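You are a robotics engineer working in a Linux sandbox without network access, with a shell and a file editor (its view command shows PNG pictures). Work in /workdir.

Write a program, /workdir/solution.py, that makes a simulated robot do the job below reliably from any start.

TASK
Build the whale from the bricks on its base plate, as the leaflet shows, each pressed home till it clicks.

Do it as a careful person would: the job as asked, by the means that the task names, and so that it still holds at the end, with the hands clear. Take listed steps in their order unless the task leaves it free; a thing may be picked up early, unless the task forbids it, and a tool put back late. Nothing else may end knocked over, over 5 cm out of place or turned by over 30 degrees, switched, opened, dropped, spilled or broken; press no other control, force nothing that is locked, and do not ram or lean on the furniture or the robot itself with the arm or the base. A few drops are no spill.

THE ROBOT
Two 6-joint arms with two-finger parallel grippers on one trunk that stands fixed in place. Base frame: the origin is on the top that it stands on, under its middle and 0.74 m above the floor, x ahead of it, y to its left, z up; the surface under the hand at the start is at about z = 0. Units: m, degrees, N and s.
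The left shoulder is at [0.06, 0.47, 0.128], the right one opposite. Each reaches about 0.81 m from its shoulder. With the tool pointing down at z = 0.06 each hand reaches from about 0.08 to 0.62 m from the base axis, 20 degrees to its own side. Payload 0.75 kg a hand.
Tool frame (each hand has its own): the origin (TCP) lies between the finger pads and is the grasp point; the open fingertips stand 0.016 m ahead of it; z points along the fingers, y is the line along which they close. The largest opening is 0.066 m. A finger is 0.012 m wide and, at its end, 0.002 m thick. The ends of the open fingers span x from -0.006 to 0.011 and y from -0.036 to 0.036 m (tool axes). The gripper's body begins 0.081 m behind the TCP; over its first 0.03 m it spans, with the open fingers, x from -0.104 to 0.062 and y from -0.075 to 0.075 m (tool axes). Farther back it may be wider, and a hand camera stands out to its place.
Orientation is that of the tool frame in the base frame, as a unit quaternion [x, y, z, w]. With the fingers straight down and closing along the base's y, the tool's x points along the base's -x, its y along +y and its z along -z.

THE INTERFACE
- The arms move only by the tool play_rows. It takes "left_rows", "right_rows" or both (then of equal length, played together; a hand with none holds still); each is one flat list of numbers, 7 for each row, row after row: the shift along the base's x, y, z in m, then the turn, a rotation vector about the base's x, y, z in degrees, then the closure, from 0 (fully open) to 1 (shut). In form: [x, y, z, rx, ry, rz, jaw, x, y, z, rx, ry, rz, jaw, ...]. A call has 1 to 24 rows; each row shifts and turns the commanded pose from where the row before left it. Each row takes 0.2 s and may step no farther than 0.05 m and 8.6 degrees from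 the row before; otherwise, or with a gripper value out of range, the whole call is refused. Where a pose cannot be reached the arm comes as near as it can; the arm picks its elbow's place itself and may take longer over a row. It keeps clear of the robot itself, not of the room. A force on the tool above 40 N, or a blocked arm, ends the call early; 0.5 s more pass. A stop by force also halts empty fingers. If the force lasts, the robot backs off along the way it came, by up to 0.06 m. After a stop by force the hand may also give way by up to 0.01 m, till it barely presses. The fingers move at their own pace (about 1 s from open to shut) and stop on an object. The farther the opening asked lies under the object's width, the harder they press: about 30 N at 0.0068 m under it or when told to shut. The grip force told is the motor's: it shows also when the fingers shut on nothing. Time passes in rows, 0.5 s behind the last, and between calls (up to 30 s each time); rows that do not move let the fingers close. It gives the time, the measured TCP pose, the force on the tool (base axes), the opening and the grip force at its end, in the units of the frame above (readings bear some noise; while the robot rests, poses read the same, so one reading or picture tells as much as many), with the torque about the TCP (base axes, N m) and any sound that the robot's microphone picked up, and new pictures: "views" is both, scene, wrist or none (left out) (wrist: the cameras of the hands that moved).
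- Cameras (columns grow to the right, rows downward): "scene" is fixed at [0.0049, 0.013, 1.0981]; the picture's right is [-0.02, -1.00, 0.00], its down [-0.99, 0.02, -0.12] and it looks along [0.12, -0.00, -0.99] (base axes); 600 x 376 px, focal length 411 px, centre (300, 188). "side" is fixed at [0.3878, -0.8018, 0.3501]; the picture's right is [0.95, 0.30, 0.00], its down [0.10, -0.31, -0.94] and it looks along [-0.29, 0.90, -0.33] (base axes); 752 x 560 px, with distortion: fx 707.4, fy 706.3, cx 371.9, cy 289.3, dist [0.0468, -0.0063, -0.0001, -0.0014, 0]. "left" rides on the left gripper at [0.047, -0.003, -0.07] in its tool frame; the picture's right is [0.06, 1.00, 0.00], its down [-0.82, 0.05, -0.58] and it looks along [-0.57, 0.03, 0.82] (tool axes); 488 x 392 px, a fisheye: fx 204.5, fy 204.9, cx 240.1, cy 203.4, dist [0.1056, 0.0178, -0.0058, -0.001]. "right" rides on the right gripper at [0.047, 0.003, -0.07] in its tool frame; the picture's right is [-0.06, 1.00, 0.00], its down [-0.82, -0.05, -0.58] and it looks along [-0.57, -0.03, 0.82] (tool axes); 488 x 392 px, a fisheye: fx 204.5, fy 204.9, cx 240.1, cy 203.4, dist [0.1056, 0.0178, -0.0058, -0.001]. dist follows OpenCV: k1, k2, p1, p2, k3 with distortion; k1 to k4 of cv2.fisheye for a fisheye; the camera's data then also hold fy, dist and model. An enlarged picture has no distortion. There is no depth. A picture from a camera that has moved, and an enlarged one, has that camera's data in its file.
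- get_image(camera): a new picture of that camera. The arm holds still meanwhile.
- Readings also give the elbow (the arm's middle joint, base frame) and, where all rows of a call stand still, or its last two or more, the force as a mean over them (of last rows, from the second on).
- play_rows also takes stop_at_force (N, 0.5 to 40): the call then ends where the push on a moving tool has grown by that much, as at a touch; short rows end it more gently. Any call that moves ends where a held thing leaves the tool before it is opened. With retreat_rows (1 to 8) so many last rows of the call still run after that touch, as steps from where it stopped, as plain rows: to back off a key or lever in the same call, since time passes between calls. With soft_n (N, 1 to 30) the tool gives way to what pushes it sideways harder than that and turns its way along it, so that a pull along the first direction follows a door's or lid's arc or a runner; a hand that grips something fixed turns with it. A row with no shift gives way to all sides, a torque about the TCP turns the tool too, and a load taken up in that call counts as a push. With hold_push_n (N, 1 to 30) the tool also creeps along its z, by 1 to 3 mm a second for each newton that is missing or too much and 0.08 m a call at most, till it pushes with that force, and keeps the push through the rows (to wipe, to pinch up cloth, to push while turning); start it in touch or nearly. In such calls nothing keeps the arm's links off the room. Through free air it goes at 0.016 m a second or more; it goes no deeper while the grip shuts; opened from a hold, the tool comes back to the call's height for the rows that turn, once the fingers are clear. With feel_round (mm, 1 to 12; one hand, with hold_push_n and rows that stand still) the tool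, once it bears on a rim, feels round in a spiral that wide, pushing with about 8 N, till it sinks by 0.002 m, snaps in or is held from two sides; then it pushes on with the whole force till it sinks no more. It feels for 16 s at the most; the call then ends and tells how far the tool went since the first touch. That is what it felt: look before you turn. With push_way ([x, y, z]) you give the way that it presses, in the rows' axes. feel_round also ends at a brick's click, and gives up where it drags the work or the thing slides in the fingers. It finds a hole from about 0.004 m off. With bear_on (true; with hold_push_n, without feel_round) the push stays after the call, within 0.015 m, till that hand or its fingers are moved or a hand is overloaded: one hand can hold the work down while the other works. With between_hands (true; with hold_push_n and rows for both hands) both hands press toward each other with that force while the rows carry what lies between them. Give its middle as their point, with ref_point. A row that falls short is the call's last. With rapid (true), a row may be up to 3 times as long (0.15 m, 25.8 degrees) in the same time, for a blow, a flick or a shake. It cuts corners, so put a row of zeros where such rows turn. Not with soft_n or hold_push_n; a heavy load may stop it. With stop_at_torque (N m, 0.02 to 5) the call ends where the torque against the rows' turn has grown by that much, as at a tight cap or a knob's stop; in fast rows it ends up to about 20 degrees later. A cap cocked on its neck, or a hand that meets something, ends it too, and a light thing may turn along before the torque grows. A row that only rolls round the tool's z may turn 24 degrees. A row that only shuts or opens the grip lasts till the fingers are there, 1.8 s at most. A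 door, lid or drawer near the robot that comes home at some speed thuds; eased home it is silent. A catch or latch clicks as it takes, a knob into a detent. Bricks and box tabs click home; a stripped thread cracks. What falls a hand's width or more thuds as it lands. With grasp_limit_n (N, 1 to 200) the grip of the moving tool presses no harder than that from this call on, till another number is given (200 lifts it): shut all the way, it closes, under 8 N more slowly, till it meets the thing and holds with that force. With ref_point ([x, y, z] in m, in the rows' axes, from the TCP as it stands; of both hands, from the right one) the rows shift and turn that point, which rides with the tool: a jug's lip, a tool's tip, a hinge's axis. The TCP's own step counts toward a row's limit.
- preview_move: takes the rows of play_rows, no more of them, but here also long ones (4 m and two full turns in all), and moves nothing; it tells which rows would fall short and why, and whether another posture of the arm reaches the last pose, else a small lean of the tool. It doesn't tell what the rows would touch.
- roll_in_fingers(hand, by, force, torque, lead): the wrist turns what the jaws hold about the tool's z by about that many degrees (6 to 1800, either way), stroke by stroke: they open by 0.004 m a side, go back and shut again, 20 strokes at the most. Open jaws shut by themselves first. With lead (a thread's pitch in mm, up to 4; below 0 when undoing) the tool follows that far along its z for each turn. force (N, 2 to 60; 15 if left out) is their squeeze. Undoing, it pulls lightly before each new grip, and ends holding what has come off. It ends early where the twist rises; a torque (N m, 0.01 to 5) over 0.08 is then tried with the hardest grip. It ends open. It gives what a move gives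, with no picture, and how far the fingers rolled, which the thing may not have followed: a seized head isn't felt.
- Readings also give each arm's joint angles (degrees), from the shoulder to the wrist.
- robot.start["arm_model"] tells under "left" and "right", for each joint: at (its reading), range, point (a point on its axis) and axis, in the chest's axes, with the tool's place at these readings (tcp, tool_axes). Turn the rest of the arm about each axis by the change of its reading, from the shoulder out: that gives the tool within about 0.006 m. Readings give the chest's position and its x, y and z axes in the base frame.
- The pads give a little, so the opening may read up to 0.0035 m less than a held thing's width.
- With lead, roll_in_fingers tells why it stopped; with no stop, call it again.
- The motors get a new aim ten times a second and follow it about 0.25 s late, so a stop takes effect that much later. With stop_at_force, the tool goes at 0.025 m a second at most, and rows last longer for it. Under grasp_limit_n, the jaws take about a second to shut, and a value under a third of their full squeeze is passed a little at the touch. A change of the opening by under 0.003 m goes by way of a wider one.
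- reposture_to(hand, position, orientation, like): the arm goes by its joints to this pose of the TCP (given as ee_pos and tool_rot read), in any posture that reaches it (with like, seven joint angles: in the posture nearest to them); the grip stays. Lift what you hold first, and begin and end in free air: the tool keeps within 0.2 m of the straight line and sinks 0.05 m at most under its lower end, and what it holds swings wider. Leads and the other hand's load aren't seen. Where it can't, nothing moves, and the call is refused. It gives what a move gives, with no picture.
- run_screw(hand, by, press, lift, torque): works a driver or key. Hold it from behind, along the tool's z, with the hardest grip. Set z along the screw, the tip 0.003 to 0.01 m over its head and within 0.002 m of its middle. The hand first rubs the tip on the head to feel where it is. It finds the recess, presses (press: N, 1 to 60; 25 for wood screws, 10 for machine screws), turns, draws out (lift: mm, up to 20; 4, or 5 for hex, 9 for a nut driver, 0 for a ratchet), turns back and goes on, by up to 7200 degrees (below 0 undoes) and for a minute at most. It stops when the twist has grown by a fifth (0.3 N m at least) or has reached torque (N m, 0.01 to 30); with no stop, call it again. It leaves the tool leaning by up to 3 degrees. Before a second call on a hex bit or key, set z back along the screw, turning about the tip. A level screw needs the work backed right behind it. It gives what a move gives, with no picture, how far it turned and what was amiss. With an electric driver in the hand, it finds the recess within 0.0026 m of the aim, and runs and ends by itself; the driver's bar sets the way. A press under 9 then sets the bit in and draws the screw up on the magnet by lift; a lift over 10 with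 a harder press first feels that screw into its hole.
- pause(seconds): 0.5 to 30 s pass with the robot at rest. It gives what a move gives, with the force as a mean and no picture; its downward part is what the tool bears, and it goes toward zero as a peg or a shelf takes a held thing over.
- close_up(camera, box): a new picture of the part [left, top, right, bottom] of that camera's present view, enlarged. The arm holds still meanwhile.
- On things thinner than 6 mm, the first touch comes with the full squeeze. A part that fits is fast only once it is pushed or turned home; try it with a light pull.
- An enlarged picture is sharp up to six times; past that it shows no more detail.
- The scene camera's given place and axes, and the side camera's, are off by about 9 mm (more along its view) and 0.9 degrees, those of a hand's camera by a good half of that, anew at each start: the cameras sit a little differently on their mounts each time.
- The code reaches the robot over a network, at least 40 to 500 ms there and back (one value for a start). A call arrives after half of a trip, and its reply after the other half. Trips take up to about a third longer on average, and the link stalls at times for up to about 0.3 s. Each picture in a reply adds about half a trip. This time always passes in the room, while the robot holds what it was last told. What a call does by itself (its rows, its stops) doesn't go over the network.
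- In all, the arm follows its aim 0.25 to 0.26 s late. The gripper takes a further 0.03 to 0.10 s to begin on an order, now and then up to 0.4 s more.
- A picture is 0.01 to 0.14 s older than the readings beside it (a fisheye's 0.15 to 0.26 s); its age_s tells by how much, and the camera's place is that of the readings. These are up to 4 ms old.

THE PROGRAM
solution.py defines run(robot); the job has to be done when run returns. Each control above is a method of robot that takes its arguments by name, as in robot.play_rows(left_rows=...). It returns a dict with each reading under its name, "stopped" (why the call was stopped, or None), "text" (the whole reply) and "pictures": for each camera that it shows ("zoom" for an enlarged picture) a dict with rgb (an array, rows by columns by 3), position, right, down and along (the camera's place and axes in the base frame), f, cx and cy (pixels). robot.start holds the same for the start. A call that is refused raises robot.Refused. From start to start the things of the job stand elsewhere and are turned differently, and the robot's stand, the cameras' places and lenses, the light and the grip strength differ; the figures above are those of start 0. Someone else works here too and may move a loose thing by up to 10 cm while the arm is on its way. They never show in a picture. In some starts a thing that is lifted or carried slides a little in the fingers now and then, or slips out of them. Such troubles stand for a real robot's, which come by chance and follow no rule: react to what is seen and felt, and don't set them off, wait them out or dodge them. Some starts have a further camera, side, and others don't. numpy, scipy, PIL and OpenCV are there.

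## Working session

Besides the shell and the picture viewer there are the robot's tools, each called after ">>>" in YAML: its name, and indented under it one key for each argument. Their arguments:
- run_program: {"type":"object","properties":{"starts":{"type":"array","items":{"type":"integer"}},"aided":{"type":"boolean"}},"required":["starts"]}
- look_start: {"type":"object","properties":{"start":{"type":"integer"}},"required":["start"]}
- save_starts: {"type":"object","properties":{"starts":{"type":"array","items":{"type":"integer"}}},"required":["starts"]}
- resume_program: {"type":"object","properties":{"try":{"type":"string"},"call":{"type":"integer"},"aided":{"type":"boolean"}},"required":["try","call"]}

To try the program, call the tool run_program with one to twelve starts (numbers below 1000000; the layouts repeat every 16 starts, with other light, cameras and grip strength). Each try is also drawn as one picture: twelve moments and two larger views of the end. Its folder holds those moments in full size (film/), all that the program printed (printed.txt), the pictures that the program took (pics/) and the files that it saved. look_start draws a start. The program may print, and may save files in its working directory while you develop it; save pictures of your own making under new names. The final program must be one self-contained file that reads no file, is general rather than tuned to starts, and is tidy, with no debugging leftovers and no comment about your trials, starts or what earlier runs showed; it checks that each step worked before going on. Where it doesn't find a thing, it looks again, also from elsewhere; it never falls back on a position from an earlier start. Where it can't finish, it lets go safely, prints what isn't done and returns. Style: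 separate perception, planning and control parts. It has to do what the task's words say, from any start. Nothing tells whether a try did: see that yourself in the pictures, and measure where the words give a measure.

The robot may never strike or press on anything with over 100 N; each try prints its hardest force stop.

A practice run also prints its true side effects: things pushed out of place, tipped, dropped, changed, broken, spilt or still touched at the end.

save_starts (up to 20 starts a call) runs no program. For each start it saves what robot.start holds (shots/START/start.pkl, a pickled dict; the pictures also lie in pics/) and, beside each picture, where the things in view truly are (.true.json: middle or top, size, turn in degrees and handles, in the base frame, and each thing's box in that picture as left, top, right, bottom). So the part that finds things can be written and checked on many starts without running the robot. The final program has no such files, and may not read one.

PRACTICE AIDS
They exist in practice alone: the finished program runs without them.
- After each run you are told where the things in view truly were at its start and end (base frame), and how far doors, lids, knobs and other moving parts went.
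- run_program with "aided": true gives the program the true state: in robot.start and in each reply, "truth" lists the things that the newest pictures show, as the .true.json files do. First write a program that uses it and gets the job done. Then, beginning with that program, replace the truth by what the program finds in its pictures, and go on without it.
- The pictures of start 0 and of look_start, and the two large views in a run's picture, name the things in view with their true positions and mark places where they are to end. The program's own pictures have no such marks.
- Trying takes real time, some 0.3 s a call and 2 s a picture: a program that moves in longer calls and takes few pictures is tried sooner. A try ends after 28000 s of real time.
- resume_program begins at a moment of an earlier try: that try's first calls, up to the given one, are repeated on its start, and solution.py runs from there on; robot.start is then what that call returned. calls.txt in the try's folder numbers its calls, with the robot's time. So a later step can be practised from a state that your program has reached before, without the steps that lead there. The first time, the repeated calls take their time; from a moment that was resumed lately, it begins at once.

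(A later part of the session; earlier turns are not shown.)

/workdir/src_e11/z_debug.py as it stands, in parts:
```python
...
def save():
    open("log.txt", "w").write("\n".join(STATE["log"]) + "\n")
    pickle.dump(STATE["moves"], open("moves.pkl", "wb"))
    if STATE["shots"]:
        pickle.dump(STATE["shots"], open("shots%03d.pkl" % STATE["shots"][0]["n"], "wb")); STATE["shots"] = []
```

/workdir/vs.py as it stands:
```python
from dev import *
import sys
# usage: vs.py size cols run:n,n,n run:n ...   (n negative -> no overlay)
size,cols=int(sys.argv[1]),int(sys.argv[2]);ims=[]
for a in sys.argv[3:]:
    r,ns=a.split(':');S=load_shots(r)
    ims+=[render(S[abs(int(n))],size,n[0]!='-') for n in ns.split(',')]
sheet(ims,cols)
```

```bash
cd /workdir && cat src/j_build.py src/i_handle.py
```

```text
# =============================================================================
# Control: the job
# =============================================================================

class Builder(Handler):
    """Builds the whale step by step, and gets over setbacks. Past `PATIENCE` seconds it tries nothing twice."""

    ATTEMPTS = 8
    PATIENCE = 2000
    RELAY_COST = 1.3

    def build(self):
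        """Do the leaflet's steps in their order, each only once the one before it is done."""
        if not self.persist(self.get_bearings):
            return
        self.persist(self.sweep, 0.85, lambda: sum(part.known for part in self.table.loose) >= len(LEAFLET))
        for step in LEAFLET:
            log("==== STEP", len(self.table.built), step.kind.name)  #DBG
            self.drop_caution()
            self.lost = self.ear.clicked = False
            self.last_seen, self.left_at, self.vantages = self.table.base[:3, 3], None, []
            if not self.persist(self.add, step):
                return
            self.table.built.append(step)
            save()  #DBG

    def withdraw(self):
        """Lay down whatever is still held, and take the hand away."""
        if len(self.table.built) < len(LEAFLET):
            self.persist(self.recover)
        if self.at_work is not None:
            self.persist(self.park, self.at_work)

    def add(self, step):
        """Fetch the step's part, seat it and check it; after a setback, go on from where the part is."""
        for _ in range(4):
            if self.lost and self.retrieve(step):
                return
        self.bring_base_into_reach()
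        self.seat(self.fetch(step), step)

    # --- fetching a part -----------------------------------------------------

    def fetch(self, step):
        """Returns the arm that now holds the step's part; the other arm brings the part nearer if need be."""
        for relays in range(4):
            arm, part, grasp, direct = self.find(step, self.RELAY_COST * 4 ** relays)
            self.take(arm, step.kind, upright(part.pose), grasp)
            self.lift(arm)
            if direct:
                return arm
            self.put_down(arm, step, self.planner.best_seater(step)[1])
        raise Setback("the %s can't be brought to its seat" % step.kind.name)

    def find(self, step, relay_cost):
        """Bring a hand over a part of the step's kind and make sure of it. Returns how to take it."""
        table, arm, seen, searches = self.table, None, [], 0
        for attempt in range(12):
            if not table.candidates(step.kind):
                arm, seen, searches = None, [], searches + 1
                if searches > (1 if any(part.inspected for part in table.unclear(step.kind)) else 3):
                    break
                self.search(step.kind)
            planner, candidates = self.planner, table.candidates(step.kind)
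            for part in candidates:
                if part in seen and part.inspected and part.distance(arm.tips[:3, 3]) < 0.06:
                    plan = planner.fetching(step, part, [arm.reach], relay_cost, self.wanted_room)
                    if plan is not None:
                        log("plan", arm.side, "open", plan[1].opening, "centred", plan[1].plain, "direct", plan[2])  #DBG
                        return arm, part, plan[1], plan[2]
            part, plan = candidates[0], None
            if part.known and part.kind.shape.columns == step.kind.shape.columns:
                plan = planner.fetching(step, part, list(self.arms), relay_cost, self.wanted_room)
            if part.kind is step.kind:
                self.last_seen = part.pose[:3, 3]
            table.forget(part)
            if part in seen and part.known and part.kind is step.kind and (plan is None or attempt == 8):
                arm = self.drag_free(part.kind, table.standing(part.pose))
            elif plan is None:
                arm = self.go_to_see(part.pose[:3, 3])
            else:
                arm = self.go_over(plan[0], table.standing(part.pose) @ plan[1].tips)
            seen = [] if arm is None else self.scan(arm)
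        self.lost = True
        raise Setback("no %s can be taken" % step.kind.name)

    def search(self, kind):
        """Look for a missing part from above, then with the hands."""
        self.survey()
        self.sweep(1.0, lambda: self.table.candidates(kind))
        if not self.table.candidates(kind):
            self.lost = True
            raise Setback("no %s is to be found" % kind.name)

    # --- after a setback -----------------------------------------------------

    @staticmethod
    def succeeds(action, *arguments):
        """Do something, and tell whether it went well. A refused call counts as a setback like any other."""
        try:
            action(*arguments)
        except Exception as setback:
            print("Setback:", setback)
            log("SETBACK", setback); STATE["setbacks"] += 1  #DBG
            if not isinstance(setback, Setback): import traceback; print(traceback.format_exc()[-900:])  #DBG
            return False
        return True

    def persist(self, action, *arguments):
        """Do something, and after a setback get free and try again. Tells whether it was done."""
        for attempt in range(self.ATTEMPTS):
            if (attempt == 0 or self.succeeds(self.recover)) and self.succeeds(action, *arguments):
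                return True
            if max(arm.clock for arm in self.arms.values()) > self.PATIENCE:
                break
            if STATE["setbacks"] >= STATE["most"]: break  #DBG
        return False

    def recover(self):
        """Get the hand free and empty, and see what lies under it."""
        arm, table = self.at_work, self.table
        if arm is None:
            return
        load, arm.load = arm.load, None
        caught = self.on_studs or arm.stopped
        arm.relax()
        arm.grip((1 - arm.closure) * OPEN_WIDTH)
        if load is not None and arm.grips_a_part and not caught:
            arm.load = load
            arm.rise(25 * MM)
            self.put_down(arm, LEAFLET[len(table.built)], arm.reach)
            return
        if arm.closure == 1 and arm.opening > 4 * MM:
            self.let_go(arm, max(arm.opening + 4 * MM, 38 * MM))
        arm.rise(max(LOOSE_TOP + Planner.HOVER - arm.tips[2, 3], 15 * MM))
        arm.grip(OPEN_WIDTH)
        if load is not None:
            self.lost, self.last_seen = True, arm.tips[:3, 3]
        self.look_for(arm, load)

    def look_for(self, arm, kind):
        """See what lies under the hand; a lost part is found if it shows there, lying flat."""
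        known = self.table.count(kind)
        self.scan(arm)
        if self.table.has_turned_up(kind, known):
            self.lost = False

    def find_fallen(self, step):
        """The pose of the step's part if it lies tipped over on the table or anyhow on the whale; else None."""
        table, kind, known = self.table, step.kind, self.table.count(step.kind)
        spots = [part.pose[:3, 3] for part in table.unclear(kind)] + [table.base[:3, 3], self.last_seen]
        spots.sort(key=lambda spot: np.linalg.norm((spot - self.last_seen)[:2]))
        while spots:
            for arm, picture in self.views_of(spots[0], step):
                if table.has_turned_up(kind, known):
                    return None
                place = table.see_stray(picture, arm.covers(2 * MM), kind, spots[0])
                if place is not None:
                    return place
            spots = [spot for spot in spots if np.linalg.norm((spot - spots[0])[:2]) > 0.06]
        return None

    def retrieve(self, step):
        """Deal with a part that has gone astray: get it onto its seat (True), or else lay it down flat."""
        table, shape = self.table, step.kind.shape
        tried, self.left_at = self.left_at, None
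        place = self.find_fallen(step) if tried is None else tried
        if place is None:
            self.lost = False
            return self.ear.clicked
        self.last_seen = place[:3, 3]
        table.forget(*table.parts_near(place[:3, 3], table.SAME_PLACE))
        aside, height = lie_of(shape, inverse(table.base @ step.seat) @ place)
        over = apply(place, shape.corners)[:, 2].max() + 25 * MM
        way = self.planner.rescuing(shape, place)
        lies_right = aside < (2.5 * MM if way is None else 1.0 * MM) or (aside < 2.5 * MM and height < self.ENTERED)
        if tried is None and lies_right and height < self.RESTING + 3 * MM:
            self.press_home(self.go_over_seat(step, over), step, table.base)
            return True
        if way is None:
            self.look_for(self.drag_free(step.kind, place, flat=False), step.kind)
            return False
        reach, grasp = way
        arm = self.go_over(reach, place @ grasp.tips, over)
        self.take(arm, step.kind, place, grasp, flat=False)
        on_base = (np.abs(apply(inverse(table.base), place[:3, 3])[:2]) < BASE_PLATE.shape.half).all()
        if on_base and not self.comes_free(arm):
            if aside > 4 * MM:
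                raise Setback("what was taken for the %s is fixed to the whale" % step.kind.name)
            self.press_home(arm, step, self.press_on(arm, step, table.base, height))
            return True
        self.lift(arm)
        strain = self.planner.seating(reach, step, inverse(arm.held))[0]
        if on_base and arm.held[2, 2] < -0.99 and abs(arm.held[0, 3]) < 5 * MM and strain < Planner.MOST_STRAIN:
            self.seat(arm, step)
            return True
        self.put_down(arm, step, self.planner.best_seater(step)[1])
        return False


def run(robot):
    builder = Builder(robot)
    builder.build()
    builder.withdraw()
    left = [step.kind.name for step in LEAFLET[len(builder.table.built):]]
    print("Not placed: " + ", ".join(left) if left else "The whale is built.")
    save(); print("clock", STATE["clock"])  #DBG


# =============================================================================
# Control: taking, laying down and seating a part
# =============================================================================

class Handler(Surveyor):
    """Handles single parts, and checks each move with the hand's camera.

    `on_studs` tells that the held part may be caught on the whale's studs, so that it must not be lifted blindly;
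    `left_at` is where a part that did not go home was last seen.
    """

    RESTING, ENTERED = STUD_H + 0.1 * MM, STUD_H - 1.8 * MM

    def __init__(self, robot):
        super().__init__(robot)
        self.wanted_room = Planner.LEAST_ROOM
        self.on_studs, self.left_at = False, None

    # --- taking and laying down ----------------------------------------------

    def close_in(self, arm, kind, place, grip, flat=True):
        """Bring the fingers just above the part at `place` and look once more; returns its pose and the grip's."""
        table, goal = self.table, place @ grip
        over = raised(goal, max(apply(place, kind.shape.corners)[:, 2].max() + STUD_H + 8 * MM - goal[2, 3],
                                self.planner.low.lift_over(apply(goal, arm.outline()), 0.0) + 5 * MM))
        level = raised(goal, arm.tips[2, 3] - goal[2, 3])
        if abs(wrap(hand_yaw(goal) - hand_yaw(arm.tips))) > 20 * DEG:
            self.travel(arm, level)
        arm.follow([level, over], 15 * MM)
        picture = arm.look(surroundings(place, kind.shape, 8 * MM))
        fit = table.see_part(picture, arm.covers(), kind, place, flat)
        shot("take", picture, (kind.body, fit))  #DBG
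        log("take %.2f" % fit.score, show(difference(arm.camera @ fit.pose, place)), arm.calibration.offsets / DEG, "leeway %.0f" % (arm.reach.leeway(goal) / MM))  #DBG
        if flat and FAINT_FIT < fit.score < 0.55:
            overturned = place @ pose((0, 0, kind.shape.height + STUD_H), rot((np.pi, 0, 0)))
            if table.see_part(picture, arm.covers(), kind, overturned, False).score > fit.score + 0.2:
                self.lost = True
                raise Setback("the %s lies upside down" % kind.name)
        if fit.score < FAIR_FIT:
            raise Setback("the %s is no longer where it was" % kind.name)
        if flat:
            seen = upright(arm.learn_from(fit, floor=floor_at(table.board, place[:3, 3])))
            return seen, seen @ grip
        seen = arm.camera @ fit.pose
        rolled = yaw_of(inverse(place) @ seen) if kind.shape.form == "round" else 0.0
        return seen, seen @ flat_pose(0, 0, 0, -rolled) @ grip

    def take(self, arm, kind, place, grasp, flat=True):
        """Shut the fingers on the part that lies at `place`."""
        arm.set_opening(grasp.opening)
        place, goal = self.close_in(arm, kind, place, grasp.tips, flat)
        arm.follow([raised(goal, arm.tips[2, 3] - goal[2, 3]), goal], 8 * MM)
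        aside = min((grasp.opening - grasp.width) / 3, 2 * MM)
        if not arm.settle(goal, aside, 0.9 * MM if grasp.tips[2, 3] < PLATE_H else 2 * MM):
            self.grow_cautious(arm.reach, goal)
            raise Setback("the fingers don't get down beside the %s" % kind.name)
        arm.grip(0.0)
        log("grip %.1f" % (arm.opening / MM), show(difference(goal, arm.tips)))  #DBG
        if abs(arm.opening - grasp.width) > 5 * MM:
            raise Setback("the fingers missed the %s" % kind.name)
        arm.load, arm.held = kind, inverse(arm.tips) @ place
        arm.held[1, 3] = inverse(grasp.tips)[1, 3]
        self.on_studs = self.lost = False
        self.table.forget(*self.table.parts_near(place[:3, 3], Table.SAME_PLACE))

    def grow_cautious(self, reach, tips):
        """The hand was held up on its way to that pose: keep farther from the robot itself, or from other parts."""
        near = min(reach.leeway(tips), self.planner.elbow_room(tips) - reach.caution)
        if near < 15 * MM:
            reach.caution += max(near, 0) + 4 * MM
        else:
            self.wanted_room += 1.5 * MM

    def drop_caution(self):
        self.wanted_room = Planner.LEAST_ROOM
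        for reach in self.arms:
            reach.caution = 0.0

    def lift(self, arm):
        """Raise the part that has been taken, and see how it sits in the fingers."""
        arm.rise(22 * MM)
        self.ear.clicked = False
        arm.see_load(arm.look(surroundings(arm.tips @ arm.held, arm.load.shape, 8 * MM)), steady=False)

    def comes_free(self, arm):
        """Raise the held part a little and see whether the base plate stays down; if it comes along, go back."""
        start, area = arm.tips, surroundings(self.table.base, BASE_PLATE.shape, 15 * MM)
        self.on_studs = True
        base = self.measure_base(arm.look(area), self.table.base, arm.covers())
        arm.rise(10 * MM)
        self.on_studs = not self.table.shows_base_down(arm.look(area), base, arm.covers())
        if self.on_studs:
            arm.follow([start], 5 * MM)
        return not self.on_studs

    def put_down(self, arm, step, taker):
        """Lay the held part where the arm with the reach `taker` can take it again.

        A tumbled part is turned as far as the hand can lean and left to tip onto a face; which one has to be seen.
        """
        kind, table = arm.load, self.table
        for steepest in (STEEPEST_LEAN, STEEPEST_LEAN - 6 * DEG, 50 * DEG, MOST_LEAN):
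            grip = laying(kind.shape, arm.held, steepest)
            reaches = arm.reach, arm.reach if is_steep(grip) else taker
            place = self.planner.free_spot(step, grip, *reaches, arm.tips[:3, 3])
            if place is None:
                continue
            log("put down", show(place), show(place @ grip))  #DBG
            lookout = place @ laying(kind.shape, arm.held, MOST_LEAN)
            self.travel(arm, raised(lookout, LOOSE_TOP + HEADROOM - place[2, 3]))
            self.scan(arm)
            grip = laying(kind.shape, arm.held, steepest)
            if self.planner.room_for(kind.shape, place, grip) < 3 * MM:
                continue
            goal = place @ grip
            arm.follow([raised(goal, max(arm.tips[2, 3] - goal[2, 3], 3 * MM)), raised(goal, 3 * MM)], 10 * MM)
            down = arm.tips[2, 3] - goal[2, 3] < 8 * MM
            if down and not is_steep(goal):
                arm.press(2.0, max(arm.tips[2, 3] - goal[2, 3], 0))
                down = arm.tips[2, 3] - goal[2, 3] < 3.5 * MM
            if down:
                lies = arm.tips @ arm.held
                log("let go at tilt %.0f" % (tilt_of(lies) / DEG))  #DBG
                self.lost, self.last_seen = tilt_of(lies) > 30 * DEG, lies[:3, 3]
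                if not self.lost:
                    table.note(kind, upright(lies, place[2, 3]))
                self.let_go(arm, arm.opening + 13.5 * MM)
                return
            table.note(None, place)
            arm.relax()
            arm.rise(25 * MM)
        raise Setback("there is no room to put the %s down" % kind.name)

    @staticmethod
    def let_go(arm, opening):
        arm.load = None
        arm.relax()
        arm.grip(opening)
        arm.rise(26 * MM)

    # --- dragging things into reach ------------------------------------------

    @staticmethod
    def drag(arm, tips, shift):
        """Set the shut fingertips among the studs of a thing and drag it by the shift."""
        arm.grip(0.0)
        arm.follow([raised(tips, arm.tips[2, 3] - tips[2, 3]), raised(tips, STUD_H + 4 * MM)], 10 * MM)
        arm.hop(tips, 2.0)
        arm.drag(shift, 3.0)
        arm.relax()
        arm.rise(20 * MM)
        arm.set_opening(OPEN_WIDTH)

    def bring_base_into_reach(self):
        """Drag the base plate a little if the arms can hardly reach the seats that are left."""
        shift = self.planner.better_place_for_base(LEAFLET[len(self.table.built):], 45 * MM)
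        reach, grip = (None, None) if shift is None else self.planner.dragging_base(shift)
        if reach is None:
            return
        log("drag base", shift / MM)  #DBG
        arm = self.arms[reach]
        arm.set_opening(OPEN_WIDTH)
        self.look_down_on(arm, grip)
        self.drag(arm, self.table.base @ grip, shift)
        self.table.base = pose(shift) @ self.table.base
        self.look_down_on(arm, grip)

    def drag_free(self, kind, place, flat=True):
        """Drag the part at `place` to where the fingers get round it; returns the arm, which then stands over it."""
        way = self.planner.freeing(kind.shape, place)
        self.drop_caution()
        if way is None:
            raise Setback("the fingers can't get round the %s" % kind.name)
        reach, grip, shift = way
        log("drag part", shift / MM)  #DBG
        arm = self.go_over(reach, place @ grip)
        arm.set_opening(Grasp.OPENINGS[0])
        place, tips = self.close_in(arm, kind, place, grip, flat)
        self.last_seen = place[:3, 3] + shift
        self.drag(arm, tips, shift)
        return self.go_over(reach, pose(shift) @ tips)

    # --- seating -------------------------------------------------------------

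    def seat(self, arm, step):
        """Put the held part on its seat and press it home."""
        self.press_home(arm, step, self.press_on(arm, step, *self.set_on(arm, step)))

    def set_on(self, arm, step):
        """Set the part lightly on the studs till it is seen to lie right. Returns the base plate's pose and the gap.

        Each landing that misses shifts the aim of the next ones.
        """
        table, shape = self.table, step.kind.shape
        seat = self.planner.seating(arm.reach, step, inverse(arm.held))[1]
        base = self.look_down_on(arm, seat @ inverse(arm.held))
        landings, just_landed, bias = 0, False, np.zeros(2)
        for _ in range(20):
            lies = inverse(base @ seat) @ arm.tips @ arm.held
            aside, height = lie_of(shape, lies)
            room = finger_room(table, seat @ inverse(arm.held))
            if just_landed:
                bias = np.clip(bias - (0.7 if landings > 1 else 0.25) * lies[:2, 3], -4 * MM, 4 * MM)
            rest = base @ seat @ pose((*bias, self.RESTING)) @ inverse(arm.held)
            allowed = np.interp(landings, (2, 8), (0.55 * MM, 1.0 * MM)) + 0.8 * MM * (height < self.ENTERED)
            if aside < allowed and height < self.RESTING + 0.6 * MM:
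                return base, height
            self.on_studs = False
            if room < -3.4 * MM or not self.planner.attainable(arm.reach, rest):
                raise Setback("the %s has slid too far in the fingers" % step.kind.name)
            lean = tilt_of(inverse(rest) @ arm.tips_at(arm.trimmed(rest, arm.joints)))
            just_landed = height < 12 * MM and lean < 1.6 * DEG
            if just_landed:
                self.on_studs, landings = True, landings + 1
                arm.hop(rest, 3.0)
            else:
                self.come_close(arm, rest, base @ side_step(table, step) @ inverse(base))
            picture = arm.look(surroundings(base @ seat, shape, 22 * MM))
            arm.see_load(picture, [(table.assembly, inverse(picture.frame) @ base, -0.5 * MM)])
            base = self.measure_base(picture, base, arm.covers())
        raise Setback("the %s does not find its studs" % step.kind.name)

    @staticmethod
    def come_close(arm, rest, aside):
        """Go to just above `rest`, shifted aside, and leaning so that the wrist's last step sets the hand upright."""
        goal = arm.tips_at(arm.trimmed(raised(aside @ rest, 3.5 * MM), arm.joints_for(rest, arm.joints)))
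        clear = raised(arm.tips, max(goal[2, 3] + 3 * MM - arm.tips[2, 3], 0))
        arm.follow([clear, raised(goal, clear[2, 3] - goal[2, 3]), goal], 8 * MM)

    def press_on(self, arm, step, base, gap):
        """Press the held part down by the gap and let go; only lightly where the fingers would jam among the studs."""
        self.on_studs, bottom = True, arm.tips[2, 3] - gap
        if finger_room(self.table, inverse(base) @ raised(arm.tips, -gap)) <= 0:
            arm.press(4.5, 0.0)
        else:
            for force in (min(7 + 2.8 * len(studs_under(self.table, step)), 30), 33):
                arm.press(force, max(arm.tips[2, 3] - bottom, 0))
                if self.ear.clicked:
                    break
        self.lost, self.last_seen = True, arm.tips[:3, 3]
        self.let_go(arm, 39 * MM)
        return base

    def press_home(self, arm, step, base):
        """Push on the part's studs till it is seen to be down and has clicked."""
        kind, shape, studs = step.kind, step.kind.shape, studs_under(self.table, step)
        for pushes in range(4):
            picture = arm.look(surroundings(base @ step.seat, shape, 22 * MM))
            part = (kind.body, inverse(picture.frame) @ base @ step.seat, 3 * MM)
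            base = self.measure_base(picture, base, arm.covers() + [part])
            fit = self.table.see_seated(picture, arm.covers(), step, base, 0 if self.ear.clicked else 2 * MM)
            shot("sure", picture, (kind.body, fit))  #DBG
            lies = inverse(base @ step.seat) @ picture.frame @ fit.pose
            gap, aside = apply(lies, studs)[:, 2].max(), lie_of(shape, lies)[0]
            there = fit.score > WEAK_FIT and aside < 2.5 * MM and gap > -3 * MM
            log("SURE %.2f" % fit.score, "gap %.1f" % (gap / MM), "click", self.ear.clicked)  #DBG
            if self.ear.clicked and (gap < 1.6 * MM or pushes or not there):
                return
            if pushes == 3 and there and gap < 1.6 * MM:
                print("The %s is down, but no click was heard." % kind.name)
                return
            if not there or pushes == 3 or (gap > self.ENTERED and pushes > (0 if aside > MM else 1)):
                self.left_at = picture.frame @ fit.pose if there else None
                raise Setback("the %s is not seated" % kind.name)
            middle = np.r_[np.clip(studs.mean(0)[:2], shape.studs.min(0), shape.studs.max(0)), shape.height + STUD_H]
            force = min(14 + 2 * len(studs) + 6 * pushes, 33)
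            self.push_studs(arm, apply(base @ step.seat @ lies, middle), force, max(lies[2, 3], 0))

    @staticmethod
    def push_studs(arm, point, force, gap):
        """Set the fingertips on the studs at both sides of the point, push them down by the gap, and draw back."""
        top = hand_down(*point, hand_yaw(arm.tips))
        arm.grip(PITCH - TIP_THICK)
        arm.follow([raised(top, arm.tips[2, 3] - top[2, 3]), raised(top, 4 * MM)], 8 * MM)
        arm.hop(top, 3.0)
        arm.press(force, gap)
        arm.relax()
        arm.rise(16 * MM)
        arm.grip(44 * MM)
```

```bash
cd /workdir && ls runs/037_start5 runs/037_start5/film; tail -12 runs/037_start5/calls.txt | cut -c1-200; grep -n "base" runs/037_start5/log.txt | grep -v "#" | cut -c1-120 | awk '{print}' | head -80; cat ovd.py
```

```text
runs/037_start5:
calls.txt
film
film.png
log.txt
moves.pkl
pics
printed.txt
shots000.pkl
shots021.pkl
shots037.pkl
shots056.pkl
shots069.pkl
shots078.pkl
shots094.pkl
shots106.pkl
solution.py

runs/037_start5/film:
00_0s.png
01_35s.png
02_81s.png
03_106s.png
04_137s.png
05_180s.png
06_260s.png
07_322s.png
08_408s.png
09_506s.png
10_703s.png
11_804s.png
415 783.7 s close_up
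416 785.5 s play_rows
417 785.9 s close_up
418 787.8 s play_rows
419 788.2 s close_up
420 792.8 s play_rows
421 794.7 s play_rows
422 796.4 s play_rows
423 798.0 s play_rows
424 798.3 s close_up
425 803.4 s play_rows
426 803.8 s close_up
4:    4 scene board 0.76 (348 -86 0.0 y-90 t0.0) base 0.72 (384 -126 8.0 y57 t0.0) [grey 2x4 plate 2.00 (252 396 7.8 y16
70:  106   base 0.65 moved (2.1 -5.8 -0.2 | -0.3 -0.2 -0.1)
72:  108 base down 0.65 (-0.5 0.5 -0.2 | 0.0 0.0 0.0)
97:  135   base 0.54 moved (-0.3 -1.0 -0.3 | 0.3 -0.2 0.1)
99:  137 base down 0.54 (-0.5 -1.2 -0.2 | -0.0 -0.0 0.4)
266:  330   base 0.72 moved (0.1 -0.3 0.8 | -0.0 -0.3 -0.1)
280:  346   base 0.72 moved (0.2 -0.1 1.1 | -0.1 -0.2 -0.1)
294:  361   base 0.72 moved (-0.1 -0.1 1.3 | -0.1 -0.2 -0.0)
308:  376   base 0.72 moved (-0.2 0.1 1.0 | -0.0 -0.2 -0.0)
423:  512   base 0.49 moved (0.2 -0.9 0.8 | 0.1 -0.4 -0.0)
425:  514 base down 0.49 (-0.2 0.2 -0.1 | -0.1 0.1 -0.0)
656:  783   base 0.56 moved (0.1 0.1 0.4 | -0.3 -0.1 -0.1)
658:  786 base down 0.59 (-1.6 -1.4 -0.1 | -0.1 -0.1 -0.2)
import random
STATE["until"]=800; STATE["most"]=60; STATE["drops"]=0
class Dropper:
    def __init__(self, robot): self.robot=robot; self.armed=False
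    def __getattr__(self, n): return getattr(self.robot, n)
    def play_rows(self, **kw):
        if self.armed:
            (key, flat), = kw.items(); rows=np.reshape(flat,(-1,7))
            if len(rows) >= 7 and rows[:,6].min()==1:
                n=len(rows); k=RNG.randint(1,n-3); rows=rows[:k+2].copy(); rows[k:,6]=0.3
                self.armed=False; STATE["drops"]-=1
                reply=dict(self.robot.play_rows(**{key: rows.ravel().tolist()})); reply["stopped"]="seeded drop"
                log("DROP row", k, "of", n, np.round(reply[key[:-4]+"ee_pos"],3)); return reply
        return self.robot.play_rows(**kw)
_travel=Builder.travel
def _t(self, arm, goal):
    if self.at_work not in (None, arm): self.park(self.at_work)
    self.robot.armed = arm.load is not None and STATE["drops"]>0
    try: _travel(self, arm, goal)
    finally: self.robot.armed=False
Builder.travel=_t
_add=Builder.add
def _a(self, step):
    if STATE.get("step") is not step: STATE["step"]=step; STATE["drops"]=STATE["per"]
    _add(self, step)
Builder.add=_a
def _seat(self, arm, step):
    seat = self.planner.seating(arm.reach, step, inverse(arm.held))[1]
    goal=self.table.base @ seat @ inverse(arm.held); goal[2,3]=0.05
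    if STATE["drops"]>0: self.travel(arm, goal)
    STATE["drops"]=0
    self.put_down(arm, step, arm.reach)
def run(robot):
    global RNG
    seed=int(robot.start["left_ee_pos"][0]*1e4)+int(robot.start["right_ee_pos"][1]*1e4)
    RNG=random.Random(seed)
    builder = Builder(Dropper(robot))
    if seed%5<2:
        print("mode A"); STATE["per"]=1; STATE["until"]=900
        builder.build()
    else:
        print("mode B"); STATE["per"]=2; Builder.seat=_seat; Builder.ATTEMPTS=6
        self=builder
        self.persist(self.get_bearings)
        self.persist(self.sweep, 0.85, lambda: sum(part.known for part in self.table.loose) >= len(LEAFLET))
        order=list(LEAFLET); RNG.shuffle(order)
        order.sort(key=lambda s: (s.kind.shape.columns>2)+1.5*RNG.random())
        for step in order:
            LEAFLET.remove(step); LEAFLET.insert(0,step)
            log("==== STEP 0", step.kind.name)
            self.drop_caution(); self.lost = self.ear.clicked = False
            self.last_seen, self.left_at, self.vantages = self.table.base[:3, 3], None, []
            ok=self.persist(self.add, step); print(step.kind.name, ok, round(STATE["clock"])); save()
            if not ok: self.succeeds(self.recover)
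    save(); print("clock", STATE["clock"])
```

View /workdir/runs/037_start5/film.png

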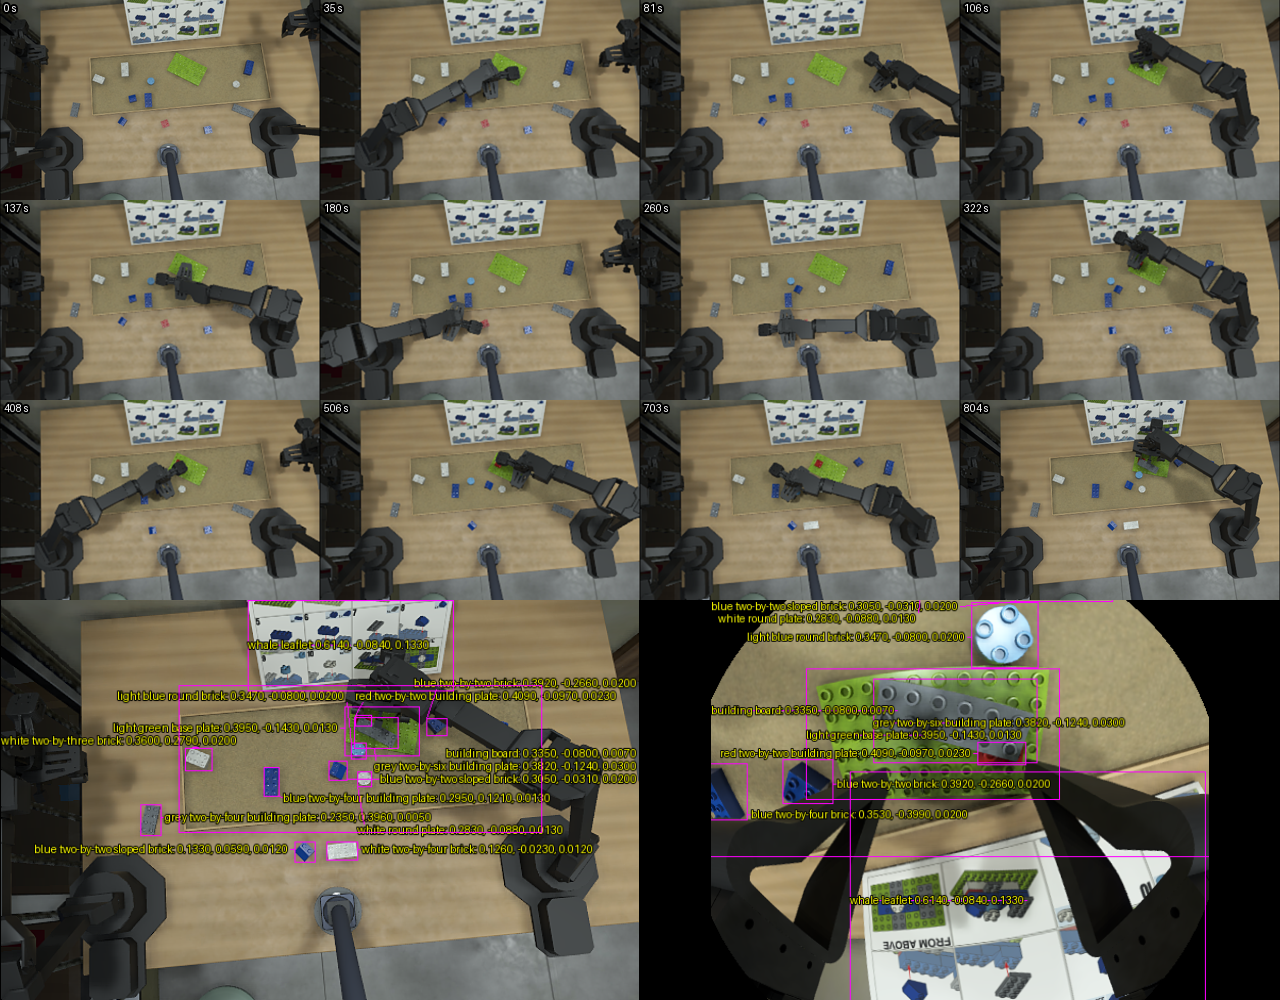

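```bash
cd /workdir && python3 vs.py 380 4 037_start5:110,111,112,113,114,115 2>&1 | tail -2; sed -n '60,100p' runs/037_start5/log.txt | cut -c1-170
```

```text
   93 stray 0.56 (388 -120 20.2 y146 t12.3) 9 [((0, 180), 0.45, 217), ((20,), 0.56, 219)]
   93 lies (-12.9 -3.2 -58.2 | 8.7 8.7 0.8) aside 13.39
   93 travel right (389 -119 54.8 y9 t12.0)
  100   follow right n11 miss (0.7 -0.3 -1.2 | 0.3 0.4 -0.1) F [-0.3 -1.5 -0.9]
  102   follow right n3 miss (1.3 -0.4 -0.5 | 0.0 0.0 0.0) F [-3.3 -4.7 -0.2]
  102   #12 take
  102 take 0.78 (2.0 -2.4 -3.0 | -0.3 -1.0 0.1) [-2.46 -0.43  0.14  4.8  -0.51 -0.05] leeway 325
  105   follow right n5 miss (-0.5 -1.2 0.2 | 0.1 0.2 0.0) F [6.1 6.4 2.3]
  106 grip 30.8 (-0.6 -1.0 0.0 | 0.1 0.3 -0.1)
  106   #13 seat
  106   base 0.65 moved (2.1 -5.8 -0.2 | -0.3 -0.2 -0.1)
  108   follow right n2 miss (1.3 1.2 1.9 | 0.3 -0.3 -0.1) F [-1.8 -0.4 -1.6]
  108 base down 0.65 (-0.5 0.5 -0.2 | 0.0 0.0 0.0)
  111   follow right n3 miss (0.3 -0.1 1.7 | 0.2 -0.2 -0.1) F [ 0.2 -0.3 -1.9]
  111   #14 held
  111   held 0.73 slid (0.9 -0.9 0.7 | 6.8 -7.2 -2.3) at [ 1.7  -0.95  4.05]
  111 put down (292 -76 8.0 y-120 t0.0) (291 -74 11.9 y100 t9.5)
  111 travel right (291 -74 49.3 y100 t9.5)
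  111 DROP row 7 of 17 [ 0.33 -0.09  0.06]
  114 SETBACK the right arm was stopped: seeded drop
  118   follow right n3 miss (1.1 2.0 -3.7 | 0.0 0.3 -0.2) F [-3.1 -3.2 -1.6]
  119 rim (3.5 -0.0 0.0 | 0.0 0.0 0.0)
  119   #15 scan
  119 scan []
  119 travel right (395 -113 120.4 y55 t0.0)
  122   follow right n6 miss (1.1 -0.8 -1.0 | 0.2 -0.2 -0.3) F [ 0.7  0.2 -1.2]
  122   #16 base
  122 stray 0.56 (344 -100 14.1 y-86 t23.2) 9 [((0, 180), 0.52, 188), ((20,), 0.56, 204)]
  122 lies (-19.7 45.8 -64.3 | -23.7 0.2 39.5) aside 57.60
  122 travel right (341 -99 51.2 y73 t23.2)
  129   follow right n9 miss (1.7 -2.8 -2.2 | -0.3 -0.1 -0.4) F [1.3 3.2 0.2]
  130   follow right n3 miss (-0.6 1.5 -0.7 | 0.1 0.0 0.2) F [ 0.6 -0.2 -1. ]
  130   #17 take
  130 take 0.72 (-0.2 -1.3 0.3 | -0.4 -1.1 0.1) [-2.46 -0.43  0.14  4.8  -0.51 -0.05] leeway 298
  134   follow right n5 miss (0.8 -1.2 -0.5 | -0.1 0.2 -0.4) F [ 0.3  2.1 -0.4]
  135 grip 28.7 (0.9 -1.2 -0.5 | -0.1 0.2 -0.4)
  135   #18 seat
  135   base 0.54 moved (-0.3 -1.0 -0.3 | 0.3 -0.2 0.1)
  137   follow right n2 miss (2.5 0.4 2.0 | 0.2 -0.3 0.1) F [-0.1  0.8 -1. ]
  137 base down 0.54 (-0.5 -1.2 -0.2 | -0.0 -0.0 0.4)
  139   follow right n3 miss (1.2 -0.0 0.3 | 0.1 -0.0 -0.3) F [-1.  -1.7 -1.8]
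```

View /workdir/v/l.png

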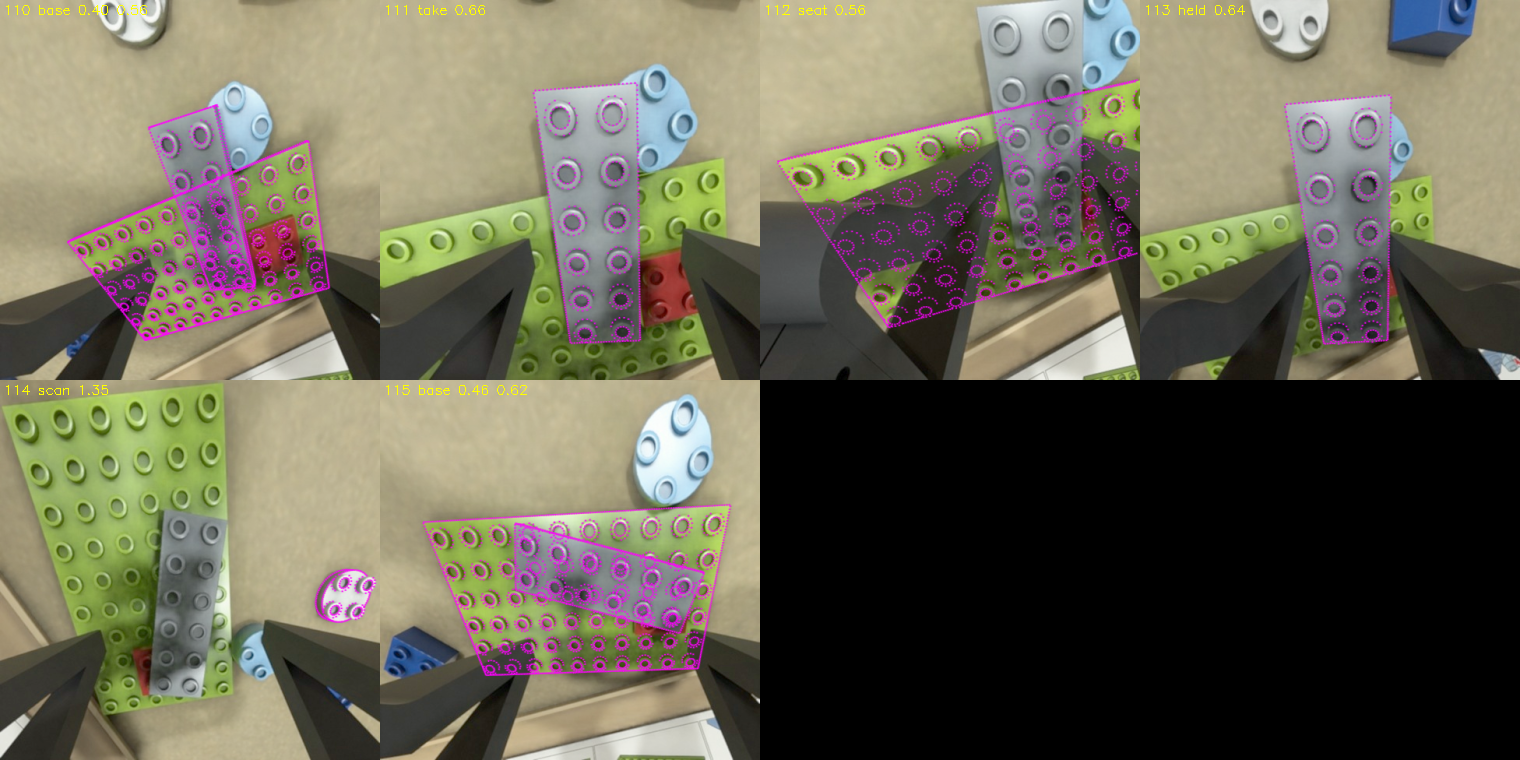

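```bash
cd /workdir && python3 -c "
from PIL import Image
import glob
fs=sorted(glob.glob('runs/037_start5/film/*.png'))
ims=[Image.open(f) for f in fs]; print(ims[0].size)
w,h=ims[0].size
out=Image.new('RGB',(4*360,3*270))
for i,im in enumerate(ims):
    out.paste(im.crop((int(w*.46),int(h*.2),int(w*.72),int(h*.52))).resize((360,270)),(i%4*360,i//4*270))
out.save('v/l.png')"
```

```text
(640, 400)
```

View /workdir/v/l.png

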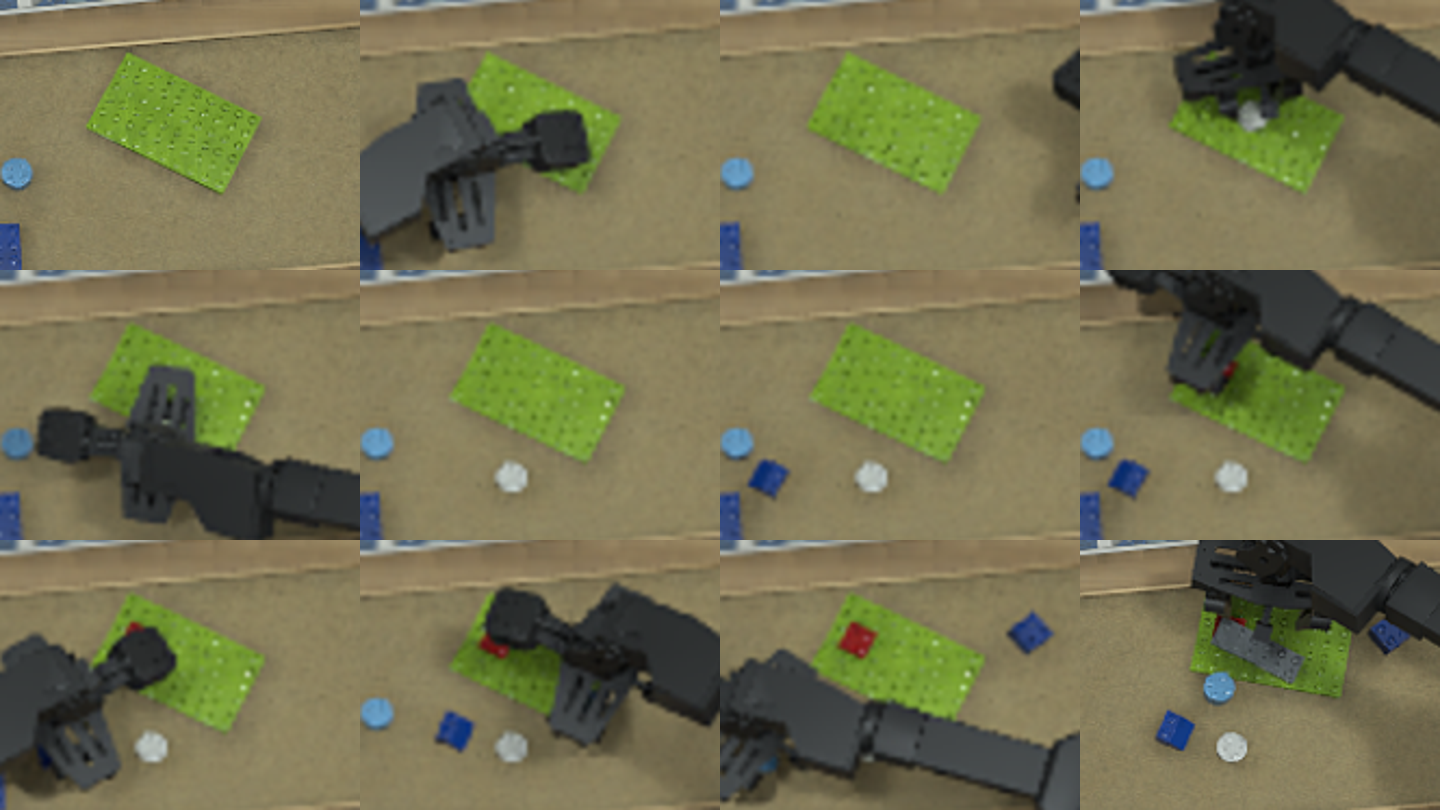

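```bash
cd /workdir && awk '$1>=700 && $1<=743' runs/037_start5/log.txt | cut -c1-200; python3 vs.py 380 4 037_start5:101,102,105,109 2>&1 | tail -2
```

```text
  700   follow right n24 miss (1.2 2.5 -1.2 | -0.2 0.1 0.2) F [-2.4 -6.8 -1.3]
  700 rim (1.5 -0.0 0.0 | 0.0 0.0 0.0)
  700   #98 scan
  700 scan [light blue round brick 1.75 (294 28 9.0 y49 t1.3), blue sloped brick 1.75 (316 -30 7.5 y-120 t0.6)]
  700 plan right open 0.046 centred True direct True
  703   follow right n4 miss (-1.6 -1.7 -1.1 | -0.1 0.3 -0.0) F [-1.5 -2.8 -0.7]
  703   #99 take
  703 take 0.73 (-0.0 -0.2 -0.2 | 0.3 -0.2 -0.1) [-2.45 -0.59  0.22  4.79 -0.53  0.09] leeway 398
  706   follow right n6 miss (-0.4 -0.0 -0.7 | 0.2 0.0 -0.2) F [-2.1 -4.5 -0.6]
  707 grip 29.7 (-0.5 -0.6 0.2 | -0.1 0.0 -0.0)
  709   follow right n3 miss (0.2 0.3 4.5 | 0.1 0.0 -0.1) F [ 5.  12.6 -0.2]
  709   #100 held
  709   held 0.61 slid (0.5 -0.1 0.3 | 0.1 0.2 0.4) at [ 1.27 -0.12  8.28]
  709 travel right (394 -112 50.0 y56 t0.4)
  709 DROP row 1 of 11 [ 0.32 -0.01  0.07]
  711 SETBACK the right arm was stopped: seeded drop
  714   follow right n3 miss (0.0 -0.3 -3.0 | -0.2 0.1 -0.1) F [-0.4  0.6 -1.8]
  716 rim (-1.0 0.0 0.0 | 0.0 0.0 0.0)
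  716   #101 scan
  716 scan [blue sloped brick 1.59 (316 -29 9.3 y-120 t2.0), ~light blue round brick 1.66 (292 24 7.9 y49 t0.2)]
  716 travel right (292 24 66.4 y49 t0.0)
  719   follow right n6 miss (-1.7 -1.3 -3.8 | -0.3 0.3 -0.5) F [-0.8 -4.  -0.3]
  719 rim (1.0 -0.0 0.0 | 0.0 0.0 0.0)
  719   #102 scan
  719 scan [light blue round brick 1.77 (291 24 8.9 y49 t1.1), blue sloped brick 1.74 (316 -30 7.3 y-120 t0.6)]
  719 plan right open 0.046 centred True direct True
  722   follow right n4 miss (-0.8 -0.5 -0.6 | 0.0 0.0 0.3) F [-1.5 -2.3 -1.1]
  722   #103 take
  722 take 0.70 (0.3 -0.4 -0.7 | 0.3 -0.1 -0.2) [-2.45 -0.55  0.17  4.79 -0.48  0.05] leeway 393
  725   follow right n6 miss (0.4 0.7 -1.3 | -0.2 -0.0 0.1) F [-1.3 -2.1 -0.7]
  727 grip 29.9 (0.4 0.8 -1.3 | -0.2 -0.0 0.1)
  729   follow right n3 miss (0.7 1.9 5.1 | 0.5 -0.1 0.0) F [-0.9 -2.  -2.8]
  729   #104 held
  729   held 0.61 slid (0.2 -0.2 -0.1 | 0.3 0.3 0.1) at [-0.65 -0.18  9.46]
  729 put down (268 -184 8.0 y60 t0.0) (268 -185 17.5 y60 t0.5)
  729 travel right (268 -185 54.9 y60 t0.5)
  733   follow right n12 miss (-1.2 -1.3 -4.3 | -0.6 0.2 -0.0) F [3.2 4.4 1. ]
  733   #105 held
  733   held 0.54 slid (-0.1 -0.1 0.6 | 0.1 0.4 -0.1) at [-0.79 -0.31 10.07]
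  733 rim (-3.5 0.0 0.0 | 0.0 0.0 0.0)
  733 scan []
  736   follow right n6 miss (-0.2 0.1 -1.3 | 0.1 -0.1 -0.0) F [-0.7 -1.3 -0.5]
  738   press 2 F [-1.1 -2.3  5.2] click False
  738 let go at tilt 1
  743   follow right n4 miss (1.9 1.2 -0.8 | -0.1 -0.0 -0.1) F [-3.6 -4.4 -0.8]
  743 ==== STEP 0 grey 2x6 plate
  743 travel right (170 -348 66.4 y61 t0.0)
```

View /workdir/v/l.png

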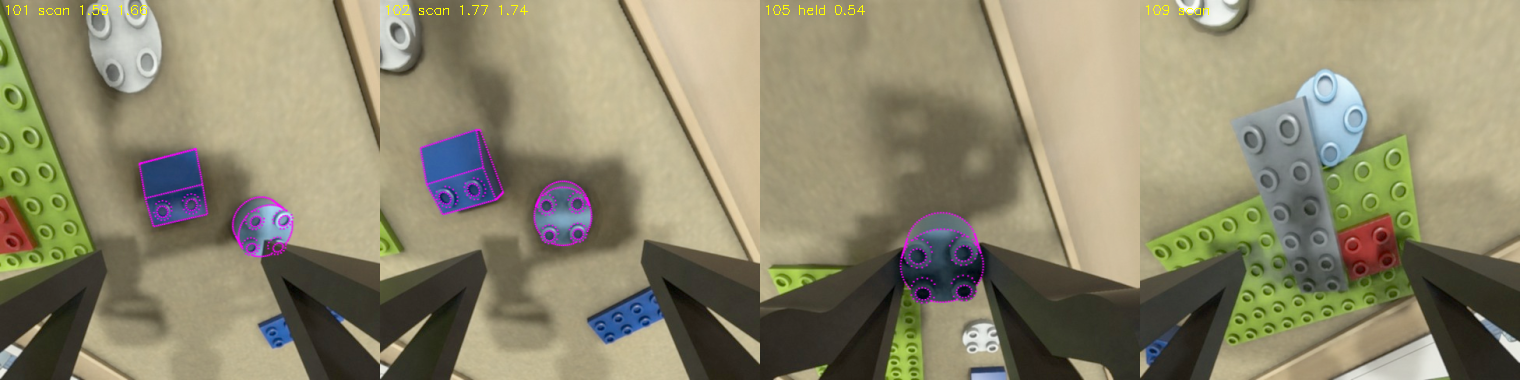

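```bash
cd /workdir && grep -A1 "let go" runs/037_start5/log.txt | cut -c1-100; python3 -c "
import pickle,numpy as np
m=pickle.load(open('runs/037_start5/moves.pkl','rb'))
print(type(m),len(m)); print(m[0] if not isinstance(m,dict) else list(m)[:5])
" | cut -c1-600; cat src/z_debug.py
```

```text
  149 let go at tilt 0
  154   follow right n4 miss (0.8 1.5 -0.2 | 0.3 -0.2 0.0) F [-1.2 -3.  -0.2]
--
  237 let go at tilt 0
  241   follow left n4 miss (-0.2 1.5 1.1 | -0.0 -0.1 -0.1) F [-0.6 -0.1 -1.7]
--
  272 let go at tilt 0
  277   follow right n4 miss (0.2 1.7 2.0 | 0.1 0.0 0.1) F [-0.1 -8.  -2.9]
--
  472 let go at tilt 0
  477   follow right n4 miss (-0.4 0.4 1.8 | -0.0 0.1 -0.0) F [ 0.7  0.5 -2. ]
--
  528 let go at tilt 0
  532   follow right n4 miss (1.7 0.4 -0.0 | 0.0 -0.3 0.0) F [-1.5 -0.6 -1.8]
--
  616 let go at tilt 0
  620   follow left n4 miss (-0.1 -0.6 2.4 | -0.3 -0.0 0.0) F [ 0.5 -4.6 -1.9]
--
  652 let go at tilt 0
  656   follow right n4 miss (-0.0 0.8 1.1 | 0.3 0.0 0.0) F [ 0.8  0.9 -1. ]
--
  738 let go at tilt 1
  743   follow right n4 miss (1.9 1.2 -0.8 | -0.1 -0.0 -0.1) F [-3.6 -4.4 -0.8]
<class 'list'> 266
('left', 1.9, (array([ 0.00465428, -0.06322978,  1.73212587, -0.00185723,  1.49359305,
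        0.00368025]), array([ 0.00465428, -0.06322978,  1.73212587, -0.00185723,  1.49359305,
        0.00368025])), array([[ 4.65429635e-03, -7.80317695e-02,  1.68280608e+00,
        -1.85520614e-03,  1.54287943e+00,  3.59206304e-03],
       [-1.15503777e-02, -1.85353288e-01,  1.81053110e+00,
        -1.37724207e-03,  1.52277279e+00, -1.29653740e-02],
       [-2.55869983e-02, -2.92914961e-01,  1.91454000e+00,
         1.32627211e-03,  1.51965323e+00, -2.70344973e-02],
       [-4.34477265e-02, -4.01803374e-01,  2.00789035e+00,
         2.11895870e-03,  1.53377607e+00, -4.49371218e-02],
       [-4.34477265e-02, -4.01803374e-01,  2.00789035e+00,
         2.11895870e-03,  1.53377607e+00, -4.49371218e-02],
       [-3.85608046e-02, -3.90458734e-01,  2.00178170e+00,
         2.45635940e-05,  1.53115808e+00, -3.97011340e-02]]), array([-3.82286623e-02, -3.94563634e-01,  1.99340550e+00,  2.64573936e-04,
        1.53764406e+00, -4.33764610e-02]), False, array([2. , 0.5, 2.9]))


import pickle
np.set_printoptions(linewidth=220, suppress=True, precision=2)
STATE = {"clock": 0, "shots": [], "log": [], "n": 0, "moves": [], "setbacks": 0, "most": 4, "until": 1500}
def log(*a): STATE["log"].append("%5.0f " % STATE["clock"] + " ".join(str(x) for x in a))
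def show(p):
    if p is None: return "None"
    if np.ndim(p) == 1: return "(%.1f %.1f %.1f | %.1f %.1f %.1f)" % (*(p[:3] / MM), *(p[3:] / DEG))
    down = p[2, 2] < 0
    return "(%.0f %.0f %.1f y%.0f t%.1f)" % (*(p[:3, 3] / MM), (hand_yaw(p) if down else yaw_of(p)) / DEG, np.arccos(min(abs(p[2, 2]), 1)) / DEG)
Sighting.__repr__ = lambda s: "%s%s %.2f %s" % ("" if s.whole else "~", s.kind.name if s.kind else "?", s.score, show(s.pose))
def _desc(b):
    if isinstance(b, Fingers): return b.gap * 2
    return [(s.columns, s.rows, s.height, s.form, p) for s, p in b.members]
def shot(tag, pic, *items, **extra):
    if getattr(pic, "shot", None) is None:
        pic.shot = dict(n=STATE["n"], tag=tag, jpg=cv2.imencode(".jpg", pic.rgb, [1, 93])[1], frame=pic.frame, focal=pic.focal, centre=pic.centre, model=pic.model, dist=pic.dist, items=[], extra=extra)
        STATE["shots"].append(pic.shot); STATE["n"] += 1
        log("  #%d %s" % (pic.shot["n"], tag))
    pic.shot["items"] += [(tag, _desc(b), f.pose, f.score) for b, f in items]
def save():
    open("log.txt", "w").write("\n".join(STATE["log"]) + "\n")
    pickle.dump(STATE["moves"], open("moves.pkl", "wb"))
    if STATE["shots"]:
        pickle.dump(STATE["shots"], open("shots%03d.pkl" % STATE["shots"][0]["n"], "wb")); STATE["shots"] = []
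```

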